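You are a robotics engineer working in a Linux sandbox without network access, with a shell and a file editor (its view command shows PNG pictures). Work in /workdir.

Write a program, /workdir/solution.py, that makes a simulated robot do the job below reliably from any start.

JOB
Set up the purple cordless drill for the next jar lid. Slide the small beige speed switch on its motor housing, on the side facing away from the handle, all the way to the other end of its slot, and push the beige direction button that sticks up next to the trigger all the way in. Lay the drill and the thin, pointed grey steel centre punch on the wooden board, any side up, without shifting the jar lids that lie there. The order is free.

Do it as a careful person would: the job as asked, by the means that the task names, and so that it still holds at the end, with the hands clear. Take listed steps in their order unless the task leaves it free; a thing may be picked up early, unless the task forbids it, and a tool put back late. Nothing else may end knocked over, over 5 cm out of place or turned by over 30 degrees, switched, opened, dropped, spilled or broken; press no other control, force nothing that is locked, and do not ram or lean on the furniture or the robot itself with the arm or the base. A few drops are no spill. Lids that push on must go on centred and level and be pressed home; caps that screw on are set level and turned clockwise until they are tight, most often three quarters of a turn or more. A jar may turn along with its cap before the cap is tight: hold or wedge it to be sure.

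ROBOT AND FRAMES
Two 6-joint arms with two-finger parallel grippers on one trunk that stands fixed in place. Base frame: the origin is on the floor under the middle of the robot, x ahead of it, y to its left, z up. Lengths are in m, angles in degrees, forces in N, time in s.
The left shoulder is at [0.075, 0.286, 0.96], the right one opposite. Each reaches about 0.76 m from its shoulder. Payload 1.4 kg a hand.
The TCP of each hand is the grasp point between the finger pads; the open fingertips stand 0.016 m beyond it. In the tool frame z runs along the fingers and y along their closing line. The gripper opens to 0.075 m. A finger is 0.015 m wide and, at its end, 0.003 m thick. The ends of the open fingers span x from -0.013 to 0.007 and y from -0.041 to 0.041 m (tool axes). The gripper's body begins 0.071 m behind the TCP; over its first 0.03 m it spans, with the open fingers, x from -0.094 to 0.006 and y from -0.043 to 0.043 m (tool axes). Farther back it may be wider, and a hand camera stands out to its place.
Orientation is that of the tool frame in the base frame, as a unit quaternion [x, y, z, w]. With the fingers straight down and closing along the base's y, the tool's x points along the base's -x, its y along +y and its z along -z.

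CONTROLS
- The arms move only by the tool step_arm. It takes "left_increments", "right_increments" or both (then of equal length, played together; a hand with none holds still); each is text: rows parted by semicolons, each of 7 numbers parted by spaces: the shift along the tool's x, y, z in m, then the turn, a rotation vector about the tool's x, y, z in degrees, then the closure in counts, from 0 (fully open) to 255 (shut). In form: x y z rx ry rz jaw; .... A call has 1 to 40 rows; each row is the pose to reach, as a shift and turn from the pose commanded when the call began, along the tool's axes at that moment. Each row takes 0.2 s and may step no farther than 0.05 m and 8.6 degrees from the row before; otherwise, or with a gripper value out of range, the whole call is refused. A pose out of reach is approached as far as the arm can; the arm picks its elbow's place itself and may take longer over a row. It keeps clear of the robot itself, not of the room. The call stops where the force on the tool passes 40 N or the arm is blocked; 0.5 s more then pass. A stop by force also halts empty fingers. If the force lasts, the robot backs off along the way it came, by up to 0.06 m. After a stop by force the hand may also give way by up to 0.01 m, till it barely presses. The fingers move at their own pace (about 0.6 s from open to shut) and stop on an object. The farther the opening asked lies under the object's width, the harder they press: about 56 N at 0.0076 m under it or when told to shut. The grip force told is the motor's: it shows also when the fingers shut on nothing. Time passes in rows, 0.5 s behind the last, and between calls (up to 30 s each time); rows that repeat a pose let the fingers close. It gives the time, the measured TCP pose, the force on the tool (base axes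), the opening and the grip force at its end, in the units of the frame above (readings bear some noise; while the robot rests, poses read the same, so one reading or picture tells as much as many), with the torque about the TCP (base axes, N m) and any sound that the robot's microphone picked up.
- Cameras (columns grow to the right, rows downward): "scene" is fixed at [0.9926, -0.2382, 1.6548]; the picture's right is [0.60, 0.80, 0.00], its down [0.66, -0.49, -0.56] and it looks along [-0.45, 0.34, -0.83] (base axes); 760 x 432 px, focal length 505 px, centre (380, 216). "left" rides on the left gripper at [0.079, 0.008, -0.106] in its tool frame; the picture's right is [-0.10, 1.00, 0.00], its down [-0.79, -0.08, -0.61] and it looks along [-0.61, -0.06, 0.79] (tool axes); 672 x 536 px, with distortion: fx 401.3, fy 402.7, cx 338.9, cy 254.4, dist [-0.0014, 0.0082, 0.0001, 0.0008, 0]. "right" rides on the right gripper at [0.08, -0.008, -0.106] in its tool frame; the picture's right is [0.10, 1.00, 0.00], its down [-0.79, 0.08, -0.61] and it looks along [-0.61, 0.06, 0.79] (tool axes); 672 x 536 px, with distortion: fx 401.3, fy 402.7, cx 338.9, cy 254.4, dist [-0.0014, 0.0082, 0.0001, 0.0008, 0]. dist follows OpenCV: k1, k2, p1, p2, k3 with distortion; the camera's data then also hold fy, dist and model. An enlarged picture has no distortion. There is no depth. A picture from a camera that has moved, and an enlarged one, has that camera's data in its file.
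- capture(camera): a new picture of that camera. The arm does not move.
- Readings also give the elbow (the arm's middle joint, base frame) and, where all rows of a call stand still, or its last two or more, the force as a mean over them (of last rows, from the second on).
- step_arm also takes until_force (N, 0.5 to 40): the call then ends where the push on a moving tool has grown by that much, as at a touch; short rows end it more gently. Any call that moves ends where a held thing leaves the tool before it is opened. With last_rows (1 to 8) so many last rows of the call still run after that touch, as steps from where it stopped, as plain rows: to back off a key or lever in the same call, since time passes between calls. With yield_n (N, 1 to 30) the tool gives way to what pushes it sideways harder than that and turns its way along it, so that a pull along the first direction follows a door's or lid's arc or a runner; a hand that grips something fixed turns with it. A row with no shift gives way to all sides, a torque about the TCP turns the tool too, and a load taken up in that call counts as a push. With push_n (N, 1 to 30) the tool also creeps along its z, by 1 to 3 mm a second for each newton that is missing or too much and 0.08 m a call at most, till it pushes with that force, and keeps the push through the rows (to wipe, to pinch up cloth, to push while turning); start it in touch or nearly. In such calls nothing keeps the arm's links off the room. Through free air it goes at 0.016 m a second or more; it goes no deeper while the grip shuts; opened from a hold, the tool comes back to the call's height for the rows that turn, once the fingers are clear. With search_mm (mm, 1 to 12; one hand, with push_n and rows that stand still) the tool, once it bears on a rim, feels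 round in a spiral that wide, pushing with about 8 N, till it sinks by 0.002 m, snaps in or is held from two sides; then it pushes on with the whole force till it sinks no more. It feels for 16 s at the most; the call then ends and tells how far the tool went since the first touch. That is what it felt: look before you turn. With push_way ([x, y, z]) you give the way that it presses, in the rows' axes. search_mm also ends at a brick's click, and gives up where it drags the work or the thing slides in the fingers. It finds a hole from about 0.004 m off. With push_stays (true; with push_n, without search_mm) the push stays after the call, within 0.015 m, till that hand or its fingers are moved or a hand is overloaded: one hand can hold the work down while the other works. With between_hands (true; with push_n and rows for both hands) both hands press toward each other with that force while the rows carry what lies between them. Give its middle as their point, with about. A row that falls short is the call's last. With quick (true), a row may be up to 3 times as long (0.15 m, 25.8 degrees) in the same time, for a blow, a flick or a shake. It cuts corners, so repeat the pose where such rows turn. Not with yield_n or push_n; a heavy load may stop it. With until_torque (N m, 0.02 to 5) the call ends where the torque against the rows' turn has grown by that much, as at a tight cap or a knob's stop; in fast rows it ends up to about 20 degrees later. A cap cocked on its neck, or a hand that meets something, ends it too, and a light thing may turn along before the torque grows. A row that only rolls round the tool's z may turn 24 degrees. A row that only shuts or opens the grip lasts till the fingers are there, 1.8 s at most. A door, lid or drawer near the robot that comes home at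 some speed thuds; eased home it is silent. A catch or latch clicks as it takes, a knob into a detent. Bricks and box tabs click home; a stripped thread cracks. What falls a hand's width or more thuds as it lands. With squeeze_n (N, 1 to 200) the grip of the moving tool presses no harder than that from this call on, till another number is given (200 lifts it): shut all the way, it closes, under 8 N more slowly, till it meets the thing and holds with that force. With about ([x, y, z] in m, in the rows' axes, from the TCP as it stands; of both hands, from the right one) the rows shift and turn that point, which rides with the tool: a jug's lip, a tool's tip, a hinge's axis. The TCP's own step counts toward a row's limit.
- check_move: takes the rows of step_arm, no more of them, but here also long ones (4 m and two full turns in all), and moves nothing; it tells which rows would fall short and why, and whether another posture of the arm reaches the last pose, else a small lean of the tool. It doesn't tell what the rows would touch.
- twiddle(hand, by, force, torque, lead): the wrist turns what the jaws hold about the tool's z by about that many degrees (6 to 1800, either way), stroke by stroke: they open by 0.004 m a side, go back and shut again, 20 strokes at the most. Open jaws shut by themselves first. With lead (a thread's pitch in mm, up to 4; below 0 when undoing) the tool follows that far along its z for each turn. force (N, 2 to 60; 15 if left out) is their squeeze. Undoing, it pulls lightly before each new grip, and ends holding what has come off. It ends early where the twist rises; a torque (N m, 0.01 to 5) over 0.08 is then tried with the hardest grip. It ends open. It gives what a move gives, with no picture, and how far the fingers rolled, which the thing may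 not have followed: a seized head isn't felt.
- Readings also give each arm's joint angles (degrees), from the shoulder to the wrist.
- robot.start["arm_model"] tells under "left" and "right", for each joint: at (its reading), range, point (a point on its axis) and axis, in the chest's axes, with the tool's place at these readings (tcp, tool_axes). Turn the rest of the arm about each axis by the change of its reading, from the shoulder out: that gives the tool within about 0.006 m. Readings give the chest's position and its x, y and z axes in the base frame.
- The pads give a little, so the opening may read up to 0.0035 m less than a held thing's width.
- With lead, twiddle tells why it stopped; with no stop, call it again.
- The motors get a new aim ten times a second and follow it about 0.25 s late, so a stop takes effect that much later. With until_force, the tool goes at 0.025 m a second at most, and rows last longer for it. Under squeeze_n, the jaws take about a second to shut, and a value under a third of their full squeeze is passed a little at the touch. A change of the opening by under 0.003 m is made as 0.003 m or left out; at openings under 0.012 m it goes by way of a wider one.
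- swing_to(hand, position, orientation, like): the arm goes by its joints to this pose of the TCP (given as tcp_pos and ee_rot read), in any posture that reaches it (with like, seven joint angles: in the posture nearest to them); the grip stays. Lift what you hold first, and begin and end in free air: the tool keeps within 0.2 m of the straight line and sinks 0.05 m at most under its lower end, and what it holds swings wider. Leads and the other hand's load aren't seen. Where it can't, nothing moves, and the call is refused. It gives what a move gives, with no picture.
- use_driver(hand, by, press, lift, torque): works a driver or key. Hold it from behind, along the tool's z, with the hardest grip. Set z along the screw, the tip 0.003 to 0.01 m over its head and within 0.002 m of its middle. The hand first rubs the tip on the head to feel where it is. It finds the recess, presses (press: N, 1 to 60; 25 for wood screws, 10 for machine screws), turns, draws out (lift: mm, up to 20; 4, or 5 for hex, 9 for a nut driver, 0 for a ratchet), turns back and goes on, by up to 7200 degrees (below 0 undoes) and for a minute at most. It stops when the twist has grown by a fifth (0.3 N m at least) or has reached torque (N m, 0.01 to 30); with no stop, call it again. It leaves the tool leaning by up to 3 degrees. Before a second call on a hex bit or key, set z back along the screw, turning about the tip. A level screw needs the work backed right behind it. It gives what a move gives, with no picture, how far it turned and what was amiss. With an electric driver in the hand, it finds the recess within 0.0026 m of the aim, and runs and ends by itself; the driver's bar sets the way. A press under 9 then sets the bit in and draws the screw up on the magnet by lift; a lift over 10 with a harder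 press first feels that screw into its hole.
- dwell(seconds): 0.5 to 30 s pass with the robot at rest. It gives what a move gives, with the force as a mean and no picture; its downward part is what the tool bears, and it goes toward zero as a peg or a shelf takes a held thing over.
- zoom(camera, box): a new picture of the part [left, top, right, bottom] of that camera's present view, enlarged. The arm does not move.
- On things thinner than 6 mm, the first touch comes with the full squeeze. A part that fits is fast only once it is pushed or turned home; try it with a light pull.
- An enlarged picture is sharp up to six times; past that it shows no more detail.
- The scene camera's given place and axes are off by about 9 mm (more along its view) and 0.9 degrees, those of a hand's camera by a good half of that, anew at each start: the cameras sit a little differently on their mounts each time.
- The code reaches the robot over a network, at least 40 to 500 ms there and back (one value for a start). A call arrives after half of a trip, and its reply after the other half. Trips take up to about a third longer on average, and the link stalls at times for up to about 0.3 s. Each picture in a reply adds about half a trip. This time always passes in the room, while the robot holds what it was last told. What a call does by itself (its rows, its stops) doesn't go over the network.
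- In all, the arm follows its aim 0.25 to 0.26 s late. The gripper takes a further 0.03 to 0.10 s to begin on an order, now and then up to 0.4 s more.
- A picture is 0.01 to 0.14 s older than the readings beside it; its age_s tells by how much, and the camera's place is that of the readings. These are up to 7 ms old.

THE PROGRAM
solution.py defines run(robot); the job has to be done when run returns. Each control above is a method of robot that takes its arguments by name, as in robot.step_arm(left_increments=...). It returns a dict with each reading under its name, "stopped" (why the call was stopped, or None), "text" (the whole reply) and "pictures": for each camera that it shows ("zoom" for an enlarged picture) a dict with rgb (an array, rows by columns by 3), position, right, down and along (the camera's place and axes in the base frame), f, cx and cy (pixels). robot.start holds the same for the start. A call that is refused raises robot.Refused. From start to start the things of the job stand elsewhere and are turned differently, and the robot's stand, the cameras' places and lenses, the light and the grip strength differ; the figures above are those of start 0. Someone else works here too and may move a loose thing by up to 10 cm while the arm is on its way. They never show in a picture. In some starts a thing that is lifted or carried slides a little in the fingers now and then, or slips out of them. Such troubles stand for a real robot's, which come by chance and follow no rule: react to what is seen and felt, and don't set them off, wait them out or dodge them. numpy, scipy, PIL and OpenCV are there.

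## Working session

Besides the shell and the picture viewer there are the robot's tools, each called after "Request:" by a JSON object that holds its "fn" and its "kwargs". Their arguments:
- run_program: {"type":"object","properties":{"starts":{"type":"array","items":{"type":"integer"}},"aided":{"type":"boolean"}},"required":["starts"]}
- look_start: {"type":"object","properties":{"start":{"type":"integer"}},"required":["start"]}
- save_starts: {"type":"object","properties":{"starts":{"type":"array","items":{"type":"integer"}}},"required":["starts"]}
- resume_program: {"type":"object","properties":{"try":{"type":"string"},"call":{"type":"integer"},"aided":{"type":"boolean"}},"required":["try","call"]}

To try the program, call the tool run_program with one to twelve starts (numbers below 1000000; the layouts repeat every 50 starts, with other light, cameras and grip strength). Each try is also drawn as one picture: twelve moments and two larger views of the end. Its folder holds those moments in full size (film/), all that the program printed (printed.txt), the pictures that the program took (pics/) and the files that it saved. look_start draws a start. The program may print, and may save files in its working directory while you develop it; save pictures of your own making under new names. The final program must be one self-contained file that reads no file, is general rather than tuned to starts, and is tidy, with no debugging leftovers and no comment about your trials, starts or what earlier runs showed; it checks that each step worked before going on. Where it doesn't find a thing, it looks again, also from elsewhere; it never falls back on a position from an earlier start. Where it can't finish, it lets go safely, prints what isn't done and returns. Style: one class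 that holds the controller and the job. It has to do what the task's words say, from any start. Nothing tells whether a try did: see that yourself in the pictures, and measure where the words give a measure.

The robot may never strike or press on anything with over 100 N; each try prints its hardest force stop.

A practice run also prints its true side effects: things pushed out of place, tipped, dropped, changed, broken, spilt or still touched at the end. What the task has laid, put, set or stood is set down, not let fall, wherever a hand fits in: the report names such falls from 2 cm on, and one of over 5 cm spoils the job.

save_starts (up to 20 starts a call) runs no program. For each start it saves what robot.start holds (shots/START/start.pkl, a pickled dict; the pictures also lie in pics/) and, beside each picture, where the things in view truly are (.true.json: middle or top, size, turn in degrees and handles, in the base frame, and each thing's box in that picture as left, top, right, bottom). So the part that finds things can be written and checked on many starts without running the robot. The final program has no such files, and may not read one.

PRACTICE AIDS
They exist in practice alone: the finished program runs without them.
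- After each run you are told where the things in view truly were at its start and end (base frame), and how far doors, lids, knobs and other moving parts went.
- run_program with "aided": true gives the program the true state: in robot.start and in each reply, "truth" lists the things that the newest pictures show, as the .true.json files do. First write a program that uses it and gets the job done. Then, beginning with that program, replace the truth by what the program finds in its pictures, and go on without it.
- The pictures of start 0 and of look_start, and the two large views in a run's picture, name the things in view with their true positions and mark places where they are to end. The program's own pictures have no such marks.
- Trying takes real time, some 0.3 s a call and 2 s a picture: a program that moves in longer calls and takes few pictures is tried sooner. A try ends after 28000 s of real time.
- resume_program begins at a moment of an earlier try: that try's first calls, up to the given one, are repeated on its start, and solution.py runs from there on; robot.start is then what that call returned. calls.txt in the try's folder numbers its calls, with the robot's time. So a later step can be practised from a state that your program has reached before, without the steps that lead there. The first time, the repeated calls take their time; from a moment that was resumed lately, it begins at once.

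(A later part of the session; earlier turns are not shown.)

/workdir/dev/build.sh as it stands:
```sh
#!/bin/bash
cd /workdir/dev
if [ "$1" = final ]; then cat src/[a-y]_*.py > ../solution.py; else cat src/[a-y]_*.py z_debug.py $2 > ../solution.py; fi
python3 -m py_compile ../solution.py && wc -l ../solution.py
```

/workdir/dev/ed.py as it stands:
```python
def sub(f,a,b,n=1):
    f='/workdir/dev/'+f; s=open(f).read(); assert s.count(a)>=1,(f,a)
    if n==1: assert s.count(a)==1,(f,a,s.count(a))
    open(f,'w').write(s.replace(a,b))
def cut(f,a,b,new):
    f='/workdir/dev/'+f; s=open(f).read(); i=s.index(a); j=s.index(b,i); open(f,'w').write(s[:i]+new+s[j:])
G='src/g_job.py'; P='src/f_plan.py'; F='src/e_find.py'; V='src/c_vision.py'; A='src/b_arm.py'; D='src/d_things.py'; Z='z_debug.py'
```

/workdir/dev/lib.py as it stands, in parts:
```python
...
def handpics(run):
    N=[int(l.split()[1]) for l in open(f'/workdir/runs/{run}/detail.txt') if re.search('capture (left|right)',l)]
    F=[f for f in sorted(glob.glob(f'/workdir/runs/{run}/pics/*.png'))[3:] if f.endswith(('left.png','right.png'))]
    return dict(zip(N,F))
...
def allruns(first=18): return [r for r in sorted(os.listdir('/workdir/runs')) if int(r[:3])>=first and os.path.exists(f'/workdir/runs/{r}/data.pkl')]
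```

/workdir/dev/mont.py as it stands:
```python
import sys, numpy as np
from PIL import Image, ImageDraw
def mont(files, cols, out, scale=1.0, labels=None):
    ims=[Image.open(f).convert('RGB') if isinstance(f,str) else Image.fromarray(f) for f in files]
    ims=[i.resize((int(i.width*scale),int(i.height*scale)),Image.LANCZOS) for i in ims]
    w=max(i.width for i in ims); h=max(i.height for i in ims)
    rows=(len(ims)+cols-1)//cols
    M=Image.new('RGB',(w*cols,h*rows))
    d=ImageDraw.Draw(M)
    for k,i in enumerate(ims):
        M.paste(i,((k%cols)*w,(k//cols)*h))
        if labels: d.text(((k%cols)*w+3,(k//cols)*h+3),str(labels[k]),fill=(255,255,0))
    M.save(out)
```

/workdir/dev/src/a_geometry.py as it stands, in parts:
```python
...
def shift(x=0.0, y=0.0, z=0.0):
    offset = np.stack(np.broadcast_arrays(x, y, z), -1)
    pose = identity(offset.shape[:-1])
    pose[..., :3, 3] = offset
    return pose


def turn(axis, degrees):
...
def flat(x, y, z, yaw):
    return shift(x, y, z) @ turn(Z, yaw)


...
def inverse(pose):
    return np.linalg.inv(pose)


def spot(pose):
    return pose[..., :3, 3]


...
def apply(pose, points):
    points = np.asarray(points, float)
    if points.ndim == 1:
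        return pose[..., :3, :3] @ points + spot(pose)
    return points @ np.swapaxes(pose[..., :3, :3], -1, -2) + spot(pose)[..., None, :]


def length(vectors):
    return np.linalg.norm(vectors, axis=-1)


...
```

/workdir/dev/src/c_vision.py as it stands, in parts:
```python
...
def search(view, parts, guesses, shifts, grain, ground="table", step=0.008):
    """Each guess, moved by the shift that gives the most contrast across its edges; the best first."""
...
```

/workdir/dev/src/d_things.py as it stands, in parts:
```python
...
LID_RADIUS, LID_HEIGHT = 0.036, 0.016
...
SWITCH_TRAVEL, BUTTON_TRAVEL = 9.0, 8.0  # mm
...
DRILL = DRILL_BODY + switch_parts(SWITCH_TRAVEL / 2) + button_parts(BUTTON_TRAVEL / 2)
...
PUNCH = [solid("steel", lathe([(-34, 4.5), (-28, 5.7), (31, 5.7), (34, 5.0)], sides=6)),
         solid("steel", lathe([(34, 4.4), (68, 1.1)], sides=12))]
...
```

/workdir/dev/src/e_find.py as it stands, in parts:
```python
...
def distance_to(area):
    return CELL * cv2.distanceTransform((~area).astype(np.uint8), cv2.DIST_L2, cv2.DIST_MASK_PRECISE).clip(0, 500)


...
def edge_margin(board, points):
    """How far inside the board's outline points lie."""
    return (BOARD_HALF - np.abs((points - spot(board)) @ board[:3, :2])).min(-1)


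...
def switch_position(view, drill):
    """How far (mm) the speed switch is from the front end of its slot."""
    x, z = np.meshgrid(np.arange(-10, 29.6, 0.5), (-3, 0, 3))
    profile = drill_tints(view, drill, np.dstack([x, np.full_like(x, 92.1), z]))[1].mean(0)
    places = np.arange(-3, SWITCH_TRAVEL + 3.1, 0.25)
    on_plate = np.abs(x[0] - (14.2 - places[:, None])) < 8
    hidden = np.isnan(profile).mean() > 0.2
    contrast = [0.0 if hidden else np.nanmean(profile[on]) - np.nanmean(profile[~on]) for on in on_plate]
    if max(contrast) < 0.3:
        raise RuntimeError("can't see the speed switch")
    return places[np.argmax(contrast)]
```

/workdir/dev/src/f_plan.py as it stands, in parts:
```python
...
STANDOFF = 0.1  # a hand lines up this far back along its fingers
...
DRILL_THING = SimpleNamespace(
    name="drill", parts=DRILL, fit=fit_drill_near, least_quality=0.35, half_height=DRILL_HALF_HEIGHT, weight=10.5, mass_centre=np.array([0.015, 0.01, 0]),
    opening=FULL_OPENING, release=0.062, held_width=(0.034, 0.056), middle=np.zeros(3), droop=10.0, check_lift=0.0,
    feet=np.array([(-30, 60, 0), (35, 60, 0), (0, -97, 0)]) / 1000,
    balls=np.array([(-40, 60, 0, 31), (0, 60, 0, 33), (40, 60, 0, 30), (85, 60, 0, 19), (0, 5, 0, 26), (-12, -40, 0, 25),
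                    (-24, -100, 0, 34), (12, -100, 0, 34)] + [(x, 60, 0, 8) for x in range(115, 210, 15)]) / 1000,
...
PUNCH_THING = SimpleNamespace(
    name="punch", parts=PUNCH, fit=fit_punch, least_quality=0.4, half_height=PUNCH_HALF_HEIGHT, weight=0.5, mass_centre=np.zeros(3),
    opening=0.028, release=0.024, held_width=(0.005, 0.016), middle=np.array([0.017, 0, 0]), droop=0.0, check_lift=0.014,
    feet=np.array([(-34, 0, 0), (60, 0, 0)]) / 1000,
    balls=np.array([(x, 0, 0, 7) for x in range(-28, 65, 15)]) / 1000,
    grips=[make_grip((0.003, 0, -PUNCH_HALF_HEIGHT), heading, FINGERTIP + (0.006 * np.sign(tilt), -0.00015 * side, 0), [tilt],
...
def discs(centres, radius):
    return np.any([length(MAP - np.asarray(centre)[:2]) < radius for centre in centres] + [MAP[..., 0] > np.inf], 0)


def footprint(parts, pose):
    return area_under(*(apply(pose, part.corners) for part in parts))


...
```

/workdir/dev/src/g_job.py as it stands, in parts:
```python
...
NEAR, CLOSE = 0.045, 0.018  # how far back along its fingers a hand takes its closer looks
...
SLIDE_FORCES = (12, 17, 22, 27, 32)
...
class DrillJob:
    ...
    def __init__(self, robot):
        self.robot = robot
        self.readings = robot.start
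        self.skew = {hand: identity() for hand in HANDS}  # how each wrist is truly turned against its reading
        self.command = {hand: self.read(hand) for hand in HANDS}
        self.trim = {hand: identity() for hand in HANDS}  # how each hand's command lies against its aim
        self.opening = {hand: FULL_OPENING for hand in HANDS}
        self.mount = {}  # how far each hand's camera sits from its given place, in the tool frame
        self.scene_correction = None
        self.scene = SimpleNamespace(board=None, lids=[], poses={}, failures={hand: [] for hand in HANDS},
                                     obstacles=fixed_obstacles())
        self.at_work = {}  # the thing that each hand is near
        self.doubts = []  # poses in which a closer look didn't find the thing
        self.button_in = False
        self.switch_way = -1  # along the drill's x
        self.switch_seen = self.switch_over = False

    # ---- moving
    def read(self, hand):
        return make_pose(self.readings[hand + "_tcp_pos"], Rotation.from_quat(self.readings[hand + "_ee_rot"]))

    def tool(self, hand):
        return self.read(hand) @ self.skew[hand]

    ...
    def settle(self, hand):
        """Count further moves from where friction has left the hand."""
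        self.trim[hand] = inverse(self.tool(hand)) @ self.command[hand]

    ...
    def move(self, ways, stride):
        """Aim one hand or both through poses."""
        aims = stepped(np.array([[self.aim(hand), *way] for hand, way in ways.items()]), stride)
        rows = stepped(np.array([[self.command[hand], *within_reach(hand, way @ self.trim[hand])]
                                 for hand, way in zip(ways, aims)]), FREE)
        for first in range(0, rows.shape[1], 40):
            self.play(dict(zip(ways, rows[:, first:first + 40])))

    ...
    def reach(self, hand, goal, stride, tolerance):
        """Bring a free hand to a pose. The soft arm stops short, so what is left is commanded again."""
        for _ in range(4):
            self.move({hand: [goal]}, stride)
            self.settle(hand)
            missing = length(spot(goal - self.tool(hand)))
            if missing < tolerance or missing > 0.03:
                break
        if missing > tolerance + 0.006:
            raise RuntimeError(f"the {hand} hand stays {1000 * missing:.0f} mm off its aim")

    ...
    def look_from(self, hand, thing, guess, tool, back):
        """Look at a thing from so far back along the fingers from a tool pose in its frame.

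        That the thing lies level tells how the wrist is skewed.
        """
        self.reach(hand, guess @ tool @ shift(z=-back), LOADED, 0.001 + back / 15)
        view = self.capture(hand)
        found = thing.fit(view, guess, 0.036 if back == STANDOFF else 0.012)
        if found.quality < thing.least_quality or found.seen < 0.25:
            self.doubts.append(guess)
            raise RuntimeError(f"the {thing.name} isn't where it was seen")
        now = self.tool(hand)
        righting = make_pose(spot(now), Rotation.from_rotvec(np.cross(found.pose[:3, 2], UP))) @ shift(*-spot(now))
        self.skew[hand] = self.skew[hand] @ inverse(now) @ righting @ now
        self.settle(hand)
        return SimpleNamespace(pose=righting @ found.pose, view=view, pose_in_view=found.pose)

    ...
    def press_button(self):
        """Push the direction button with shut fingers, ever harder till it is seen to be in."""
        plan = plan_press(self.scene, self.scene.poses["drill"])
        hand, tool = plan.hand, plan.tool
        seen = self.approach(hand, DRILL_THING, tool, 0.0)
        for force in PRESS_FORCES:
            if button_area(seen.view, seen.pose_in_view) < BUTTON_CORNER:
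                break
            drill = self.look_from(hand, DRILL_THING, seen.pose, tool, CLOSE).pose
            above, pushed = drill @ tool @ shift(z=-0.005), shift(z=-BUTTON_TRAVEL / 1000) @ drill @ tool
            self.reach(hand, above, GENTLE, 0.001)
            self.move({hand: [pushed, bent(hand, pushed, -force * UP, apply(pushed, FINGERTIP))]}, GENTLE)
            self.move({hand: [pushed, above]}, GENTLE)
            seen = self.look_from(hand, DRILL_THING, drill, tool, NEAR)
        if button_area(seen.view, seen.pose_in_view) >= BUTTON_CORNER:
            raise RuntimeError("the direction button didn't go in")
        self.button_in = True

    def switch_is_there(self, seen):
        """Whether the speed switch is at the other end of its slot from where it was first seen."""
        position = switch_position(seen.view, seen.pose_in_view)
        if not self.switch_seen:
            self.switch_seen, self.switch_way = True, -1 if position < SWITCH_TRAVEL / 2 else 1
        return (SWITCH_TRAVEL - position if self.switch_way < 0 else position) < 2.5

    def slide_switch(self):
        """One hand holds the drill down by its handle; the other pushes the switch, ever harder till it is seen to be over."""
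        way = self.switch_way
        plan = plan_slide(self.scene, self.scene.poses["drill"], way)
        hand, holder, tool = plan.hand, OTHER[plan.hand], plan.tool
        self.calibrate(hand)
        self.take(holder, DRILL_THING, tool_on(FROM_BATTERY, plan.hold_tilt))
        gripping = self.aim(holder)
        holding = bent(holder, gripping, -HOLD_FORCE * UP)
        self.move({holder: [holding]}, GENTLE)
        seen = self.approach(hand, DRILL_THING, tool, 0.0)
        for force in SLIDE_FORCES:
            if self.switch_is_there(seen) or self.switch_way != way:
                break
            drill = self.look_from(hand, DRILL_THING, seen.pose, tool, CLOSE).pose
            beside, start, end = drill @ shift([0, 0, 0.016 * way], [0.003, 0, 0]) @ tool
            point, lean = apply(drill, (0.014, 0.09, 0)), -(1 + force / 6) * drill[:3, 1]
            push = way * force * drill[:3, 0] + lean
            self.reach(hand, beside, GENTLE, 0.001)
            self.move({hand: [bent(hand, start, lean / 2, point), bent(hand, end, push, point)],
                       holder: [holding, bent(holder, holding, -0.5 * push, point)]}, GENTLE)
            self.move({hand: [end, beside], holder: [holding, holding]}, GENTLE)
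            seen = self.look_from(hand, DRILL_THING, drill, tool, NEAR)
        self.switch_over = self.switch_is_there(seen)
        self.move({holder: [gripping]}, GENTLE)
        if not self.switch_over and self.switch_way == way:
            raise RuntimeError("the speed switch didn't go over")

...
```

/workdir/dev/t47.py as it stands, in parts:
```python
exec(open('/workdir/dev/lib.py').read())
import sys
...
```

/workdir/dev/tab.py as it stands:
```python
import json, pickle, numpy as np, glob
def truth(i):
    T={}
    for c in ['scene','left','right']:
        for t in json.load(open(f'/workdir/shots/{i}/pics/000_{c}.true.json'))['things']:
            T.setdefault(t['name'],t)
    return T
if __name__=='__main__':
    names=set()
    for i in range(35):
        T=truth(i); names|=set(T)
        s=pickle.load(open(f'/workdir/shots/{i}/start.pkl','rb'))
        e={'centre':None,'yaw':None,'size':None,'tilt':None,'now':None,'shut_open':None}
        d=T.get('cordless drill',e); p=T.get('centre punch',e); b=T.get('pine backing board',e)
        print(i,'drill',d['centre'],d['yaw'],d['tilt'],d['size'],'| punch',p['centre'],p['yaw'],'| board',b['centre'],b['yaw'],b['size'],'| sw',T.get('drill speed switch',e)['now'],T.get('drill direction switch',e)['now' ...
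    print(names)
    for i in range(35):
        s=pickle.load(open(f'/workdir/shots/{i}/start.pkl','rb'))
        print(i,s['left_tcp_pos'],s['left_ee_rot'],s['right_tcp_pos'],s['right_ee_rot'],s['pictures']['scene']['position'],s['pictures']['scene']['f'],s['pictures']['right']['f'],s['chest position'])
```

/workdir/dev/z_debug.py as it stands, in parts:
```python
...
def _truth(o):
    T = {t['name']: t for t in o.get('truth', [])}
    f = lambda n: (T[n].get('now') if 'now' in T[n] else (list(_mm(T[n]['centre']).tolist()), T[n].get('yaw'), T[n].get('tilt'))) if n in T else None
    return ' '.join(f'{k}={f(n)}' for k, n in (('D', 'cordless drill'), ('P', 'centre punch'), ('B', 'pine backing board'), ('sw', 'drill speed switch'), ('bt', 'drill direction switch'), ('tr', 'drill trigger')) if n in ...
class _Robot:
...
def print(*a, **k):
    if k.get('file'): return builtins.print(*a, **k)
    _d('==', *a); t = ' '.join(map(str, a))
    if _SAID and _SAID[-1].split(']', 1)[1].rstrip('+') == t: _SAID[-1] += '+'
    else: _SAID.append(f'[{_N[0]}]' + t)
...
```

```bash
cd /workdir; awk '/^== slide/{p=1} p{print} /Trouble/{if(p)exit}' runs/026_start67/detail.txt | grep -v ' at \[.*err' | cut -c1-170; python3 - <<'E'
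import sys; sys.path.insert(0,'dev')
from mont import mont
r='runs/026_start67/'
import glob
print(sorted(glob.glob(r+'o1[2-4]*.jpg')))
mont([r+'o142.jpg','runs/026_start62/o016.jpg','runs/026_start62/o018.jpg'],3,'view/a.jpg',0.8)
E
```

```text
== slide
  travel
  # 107 capture right D=([375, -85, 793], 26.0, 90) P=([537, 308, 798], -129.0, 30) B=([561, 273, 776], 30.0, 0) sw=0.0 tr=-0.0
  fit drill q 0.62 seen 0.84 moved [8 7 1] [ 1.1 -2.9 -0.8] at [377 -76 794]
  # 109 capture right D=([375, -85, 793], 26.0, 90) P=([537, 308, 798], -129.0, 30) B=([561, 273, 776], 30.0, 0) sw=0.0 tr=-0.0
  fit drill q 0.54 seen 0.68 moved [0 2 3] [0.5 0.  0. ] at [372 -75 796]
  travel
  # 117 capture left D=([375, -85, 793], 26.0, 90) P=([537, 308, 798], -129.0, 30) B=([561, 273, 776], 30.0, 0) sw=0.0 tr=-0.0
  fit drill q 0.72 seen 0.67 moved [  7 -19  28] [-2.5  1.7  2. ] at [ 375 -101  821]
  # 121 capture left D=([375, -85, 793], 26.0, 90) P=([537, 308, 798], -129.0, 30) B=([561, 273, 776], 30.0, 0) sw=0.0 tr=-0.0
  fit drill q 0.61 seen 0.70 moved [-5  0  0] [-2.3 -0.8  0. ] at [372 -99 814]
  switch -0.75
  # 124 capture left D=([375, -85, 793], 26.0, 90) P=([537, 308, 798], -129.0, 30) B=([561, 273, 776], 30.0, 0) sw=0.0 tr=-0.0
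  fit drill q 0.68 seen 0.73 moved [-2  0 -1] [ 1.   0.9 -0.3] at [369 -98 808]
  # 132 capture left D=([375, -85, 793], 26.0, 90) P=([537, 308, 798], -129.0, 30) B=([561, 273, 776], 30.0, 0) sw=0.0062 tr=-0.0
  fit drill q 0.65 seen 0.67 moved [4 1 3] [-1.9 -1.3  0.3] at [373 -96 813]
  switch 5.75
  # 135 capture left D=([375, -85, 793], 26.0, 90) P=([537, 308, 798], -129.0, 30) B=([561, 273, 776], 30.0, 0) sw=0.0062 tr=-0.0
  fit drill q 0.69 seen 0.73 moved [-3 -1 -1] [ 1.   0.6 -0.3] at [369 -97 808]
  # 142 capture left D=([375, -86, 793], 26.0, 90) P=([537, 308, 798], -129.0, 30) B=([561, 273, 776], 30.0, 0) sw=0.009 tr=-0.0
  fit drill q 0.68 seen 0.70 moved [4 0 1] [-0.9 -0.6  0.7] at [373 -96 811]
== Trouble: can't see the speed switch.
['runs/026_start67/o121.jpg', 'runs/026_start67/o124.jpg', 'runs/026_start67/o132.jpg', 'runs/026_start67/o135.jpg', 'runs/026_start67/o142.jpg']
```

View /workdir/view/a.jpg

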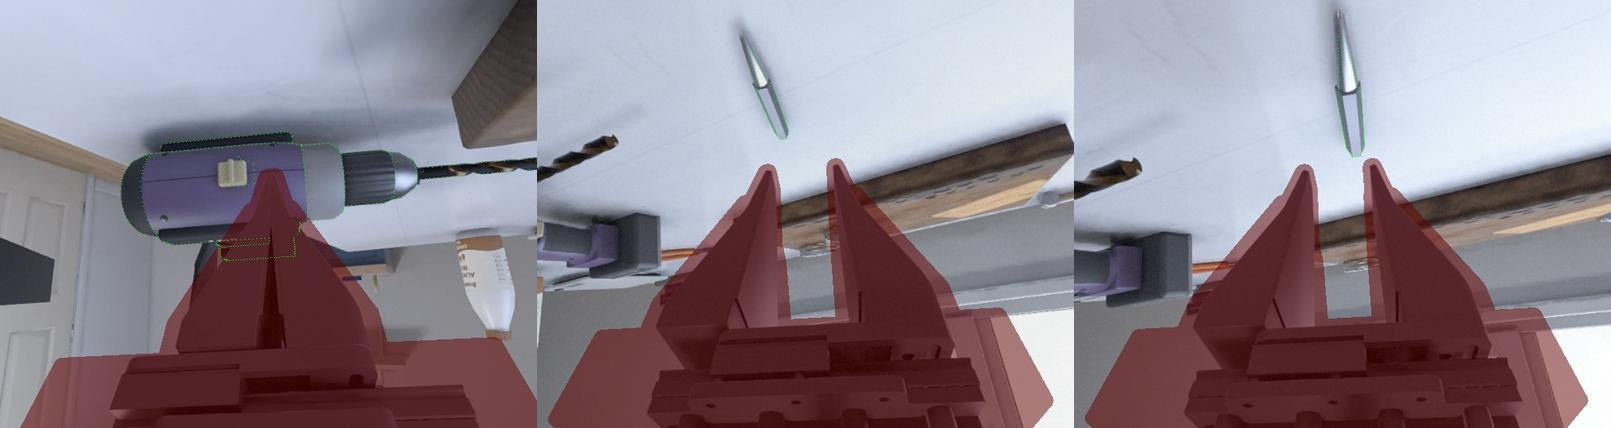

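```bash
cd /workdir/dev; cat > t49.py <<'E'
import re,glob,sys,os
for r in sorted(glob.glob('/workdir/runs/0[2-9]*/detail.txt')):
    if int(r.split('/')[-2][:3])<int(sys.argv[1]): continue
    o=[];sw=None
    for l in open(r):
        if 'capture' in l:
            m=re.search(r'sw=(\S+)',l); sw=float(m[1])*1000 if m else None
        if l.startswith('  switch'):
            s=f"{sw if sw is None else round(sw,1)}:{float(l.split()[1])}"
            if not o or o[-1]!=s: o.append(s)
    print(r.split('/')[-2][1:].replace('_start','/'),*o,end=' | ')
E
python3 t49.py 23; echo; cat t41.py; python3 t41.py | tail -8
```

```text
23/1 -0.0:-0.75 9.0:8.25 | 23/19 | 23/32 0.0:-1.25 9.0:7.75 | 23/4 0.0:-0.25 9.0:8.25 | 23/7 0.0:-0.25 9.0:8.75 | 24/13 | 24/19 0.0:-0.75 9.0:8.25 | 24/25 0.0:-0.75 9.0:8.25 | 24/26 | 24/3 0.0:-1.25 9.0:7.75 | 24/34 0.0:-0.25 9.0:8.25 | 24/37 0.0:-0.75 9.0:8.25 | 24/41 0.0:-1.25 9.0:7.25 | 25/13 -0.0:-1.25 9.0:7.75 | 25/23 0.0:-0.75 9.0:8.25 | 25/26 0.0:-0.25 9.0:8.75 | 25/46 0.0:-0.25 9.0:8.75 | 25/49 0.0:-0.75 9.0:8.25 | 25/61 0.0:-1.25 9.0:7.25 | 26/50 -0.0:-0.25 9.0:8.25 | 26/52 0.0:-0.75 9.0:8.25 | 26/55 0.0:-0.25 9.0:8.25 | 26/56 0.0:-0.25 9.0:8.75 | 26/58 0.0:-0.25 9.0:8.25 | 26/59 0.0:-0.75 9.0:8.25 | 26/60 0.0:-0.25 9.0:8.25 | 26/62 -0.0:-0.25 9.0:8.25 | 26/64 0.0:-0.25 9.0:8.75 | 26/65 -0.0:-0.75 9.0:8.25 | 26/66 0.0:-0.75 9.0:8.25 | 26/67 0.0:-0.75 6.2:5.75 9.0:8.25 | 
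from t14 import *
R=[]
for n,v,g,real,P in punchset():
    if n.endswith('hand'): continue
    f=fit_punch(v,g,0.036 if '_h' in n else 0.02,(0,180)); R.append((f.quality,n,real,round(wrap(yaw_of(f.pose)-yaw_of(P))) if real else 0,f.seen))
R.sort()
print([(n,round(float(q),2)) for q,n,r,a,s in R if r][:10]); print([(n,round(float(q),2)) for q,n,r,a,s in R[::-1] if not r][:10]); print('flipped',[n for q,n,r,a,s in R if abs(a)>10], 'median',np.median([q for q,n,r,a,s in R if r]))
[('019_19_z079', 0.56), ('019_19_z102', 0.58), ('019_19_z010', 0.58), ('019_40_h13', 0.62), ('019_4_h85', 0.64), ('015_4_zcen', 0.65), ('019_4_h82', 0.67), ('019_4_z156', 0.67), ('019_4_z195', 0.67), ('019_4_z227', 0.68)]
[('019_4_h349', 0.46), ('019_4_z162', 0.43), ('019_1_z006', 0.41), ('018_21_z054', 0.39), ('019_4_z006', 0.39), ('018_21_z229', 0.38), ('015_1_zcha', 0.35), ('019_4_z229', 0.35), ('019_19_z008', 0.33), ('019_4_z158', 0.31)]
flipped [] median 0.7683647266843806
```

```bash
cd /workdir/dev; python3 - <<'E'
from ed import *
sub(F,"hidden = np.isnan(profile).mean() > 0.2","hidden = np.isnan(profile).mean() > 0.4")
sub(G,"""        for _ in range(4):
            self.move({hand: [goal]}, stride)
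            self.settle(hand)
            missing = length(spot(goal - self.tool(hand)))
            if missing < tolerance or missing > 0.03:""","""        for count in range(4):
            self.move({hand: [goal]}, stride)
            self.settle(hand)
            missing = length(spot(goal - self.tool(hand)))
            if missing < tolerance + 0.0005 * count or missing > 0.03:""")
sub(G,"        self.switch_seen = self.switch_over = False\n","        self.switch_start = None\n        self.switch_over = False\n")
cut(G,"    def switch_is_there(self, seen):","    def slide_switch(self):",'''    def switch_is_over(self, seen, pushes):
        """Whether the speed switch has gone the length of its slot. The more pushes it had, the more a gap is put down to sight."""
        position = switch_position(seen.view, seen.pose_in_view)
        if self.switch_start is None:
            self.switch_start, self.switch_way = position, -1 if position < SWITCH_TRAVEL / 2 else 1
        return SWITCH_TRAVEL - abs(position - self.switch_start) < 0.2 + 0.45 * pushes

''')
sub(G,"""        for force in SLIDE_FORCES:
            if self.switch_is_there(seen) or self.switch_way != way:
                break
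""","""        self.switch_over = self.switch_is_over(seen, 0)
        for pushes, force in enumerate(SLIDE_FORCES, 1):
            if self.switch_over or self.switch_way != way:
                break
""")
sub(G,"""            seen = self.look_from(hand, DRILL_THING, drill, tool, NEAR)
        self.switch_over = self.switch_is_there(seen)
""","""            seen = self.look_from(hand, DRILL_THING, drill, tool, NEAR)
            self.switch_over = self.switch_is_over(seen, pushes)
""")
sub(G,"if found.quality < thing.least_quality or found.seen < 0.25:","if found.quality < thing.least_quality[back != STANDOFF] or found.seen < 0.25:")
sub(P,"least_quality=0.35","least_quality=(0.35, 0.35)")
sub(P,"least_quality=0.4,","least_quality=(0.4, 0.3),")
sub(Z,"('tr', 'drill trigger'))","('tr', 'drill trigger'), ('L1', 'drilled jar lid'), ('L2', 'pilot-holed jar lid'))")
E
cat > audit.py <<'E'
exec(open('/workdir/dev/lib.py').read())
import sys
for run in allruns(int(sys.argv[1])):
    if len(sys.argv)>2 and int(run[:3])>int(sys.argv[2]): continue
    first={};last={};bts=set()
    for l in open(f'/workdir/runs/{run}/detail.txt'):
        if 'capture' in l:
            for k,p,y,t in re.findall(r'(\w+)=\(\[(.*?)\], (.*?), (.*?)\)',l):
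                last[k]=(np.array(eval(p))/1000,eval(y),eval(t)); first.setdefault(k,last[k])
            for v in re.findall(r'bt=(\S+)',l): bts.add(float(v)*1000)
    if 'B' not in last: print(run,'no truth'); continue
    B=flat(*last['B'][0],last['B'][1]); m=lambda k:int(1000*(np.array((.13,.11))-abs(apply(inverse(B),last[k][0])[:2]+(.05,0))).min())
    D=flat(*last['D'][0],last['D'][1]); P=flat(*last['P'][0],last['P'][1])@shift(x=.017)@turn(Z,180)
    lids=distance_to(discs(apply(B,[[.065,-.041,0],[.157,.063,0]]),LID_RADIUS)); fd,fp=footprint(DRILL,D),footprint(PUNCH,P)
    print(run[1:].replace('_start','/'),'zone',m('D'),m('P'),'z',int(1000*last['D'][0][2]),last['D'][2],int(1000*last['P'][0][2]),'feet',int(1000*edge_margin(B,apply(D,DRILL_THING.feet)).min()),int(1000*edge_margin(B,apply(P,PUNCH_THING.feet)).min()),
      'gaps',int(1000*lids[fd].min()),int(1000*lids[fp].min()),int(1000*distance_to(fd)[fp].min()),'moved',[int(1000*length(first[k][0]-last[k][0])) for k in ('B','L1','L2') if k in last],'bt',*[b for b in bts if abs(b)!=4])
E
python3 audit.py 25
```

```text
25/13 zone 66 48 z 826 90 798 feet 52 73 gaps 80 36 66 moved [1] bt
25/23 zone 24 22 z 826 90 798 feet 16 80 gaps 8 23 5 moved [0] bt
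25/26 zone 65 57 z 826 90 798 feet 10 50 gaps 52 12 21 moved [0] bt
25/46 zone 27 79 z 826 90 798 feet 15 53 gaps 123 72 64 moved [0] bt
25/49 zone 62 99 z 826 90 798 feet 37 83 gaps 100 50 30 moved [0] bt
25/61 zone 70 78 z 826 90 798 feet 31 93 gaps 37 40 30 moved [0] bt
26/50 zone 80 27 z 827 90 798 feet 40 100 gaps 32 4 23 moved [0] bt
26/52 zone 62 83 z 826 90 798 feet 49 90 gaps 48 40 36 moved [0] bt
26/55 zone 65 44 z 827 90 798 feet 54 34 gaps 36 32 52 moved [0] bt
26/56 zone 31 28 z 826 90 798 feet 10 41 gaps 108 40 44 moved [0] bt
26/58 zone 56 95 z 826 90 798 feet 47 84 gaps 45 41 20 moved [0] bt
26/59 zone 78 58 z 826 90 798 feet 42 51 gaps 72 44 55 moved [0] bt
26/60 zone 82 57 z 826 90 798 feet 34 43 gaps 92 48 28 moved [0] bt
26/62 zone 72 25 z 826 90 798 feet 40 20 gaps 69 177 14 moved [0] bt
26/64 zone 97 62 z 826 90 798 feet 35 60 gaps 52 50 23 moved [0] bt
26/65 zone 54 107 z 826 90 798 feet 46 86 gaps 44 59 26 moved [0] bt
26/66 zone 64 76 z 826 90 798 feet 50 53 gaps 39 35 42 moved [0] bt
26/67 zone 53 67 z 826 90 798 feet 25 76 gaps 106 62 24 moved [0] bt
```

```bash
cd /workdir/dev; cat > t50.py <<'E'
# moves of things that the program didn't cause
exec(open('/workdir/dev/lib.py').read())
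import sys
for run in allruns(int(sys.argv[1])):
    last={};step='';touched=set()
    for l in open(f'/workdir/runs/{run}/detail.txt'):
        if l.startswith('=='): step=l[3:].strip()[:20]
        if l.startswith(('  bear','  touch_down')): touched.add('P' if step.startswith('punch') else 'D')
        if 'capture' in l:
            for k,p,y,t in re.findall(r'(\w+)=\(\[(.*?)\], (.*?), (.*?)\)',l):
                p=np.array(eval(p))
                if k in last and k not in touched and length(p-last[k])>4: print(run,l.split()[1],step,k,last[k],p)
                last[k]=p
                if 'scene' not in l or not step: touched.discard(k)
E
python3 t50.py 18; sed -n 1,12p ../runs/026_start50/calls.txt | cut -c1-200; cat ../runs/026_start50/printed.txt | head
```

```text
018_start21 28 carry punch left G0  P [318  82 765] [462 230 846]
018_start21 41 carry punch left G0  P [462 230 846] [463 230 798]
019_start1 25 carry punch left G18 P [202  34 765] [490 254 829]
019_start1 36 carry punch left G18 P [490 254 829] [490 255 798]
019_start32 31 carry punch left G18 P [258  21 765] [440  49 876]
019_start32 44 carry punch left G18 P [440  49 876] [442  48 798]
019_start4 118 carry punch left G0  P [530 -34 765] [598 272 848]
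019_start4 128 carry punch left G0  P [598 272 848] [598 273 798]
019_start40 22 carry punch left G0  P [381 -36 765] [542 158 840]
019_start40 33 carry punch left G0  P [542 158 840] [547 158 798]
019_start7 24 carry punch left G0  P [402  14 765] [632 270 845]
019_start7 36 carry punch left G0  P [632 270 845] [635 273 798]
023_start4 37 Trouble: the left ha P [530 -34 765] [523 -31 765]
024_start34 103 Trouble: the left ha P [480 -60 765] [473 -62 765]
024_start34 139 Trouble: an arm coul P [473 -62 765] [472 -58 765]
1 0.8 s swing_to
2 4.6 s step_arm
3 5.4 s swing_to
4 9.4 s step_arm
5 9.5 s capture
6 9.7 s capture
7 12.3 s zoom
8 13.2 s swing_to
9 14.0 s swing_to
10 25.4 s step_arm
11 25.5 s capture
12 29.7 s step_arm
[9]punch l0 c11 [46]drill r180 c6 [77]drill r-102 c8 [104]press [133]slide [176]drill l78 c7 [212]The job is done. cpu 54
```

```bash
cd /workdir/dev; ./build.sh
```

```text
1783 ../solution.py
```

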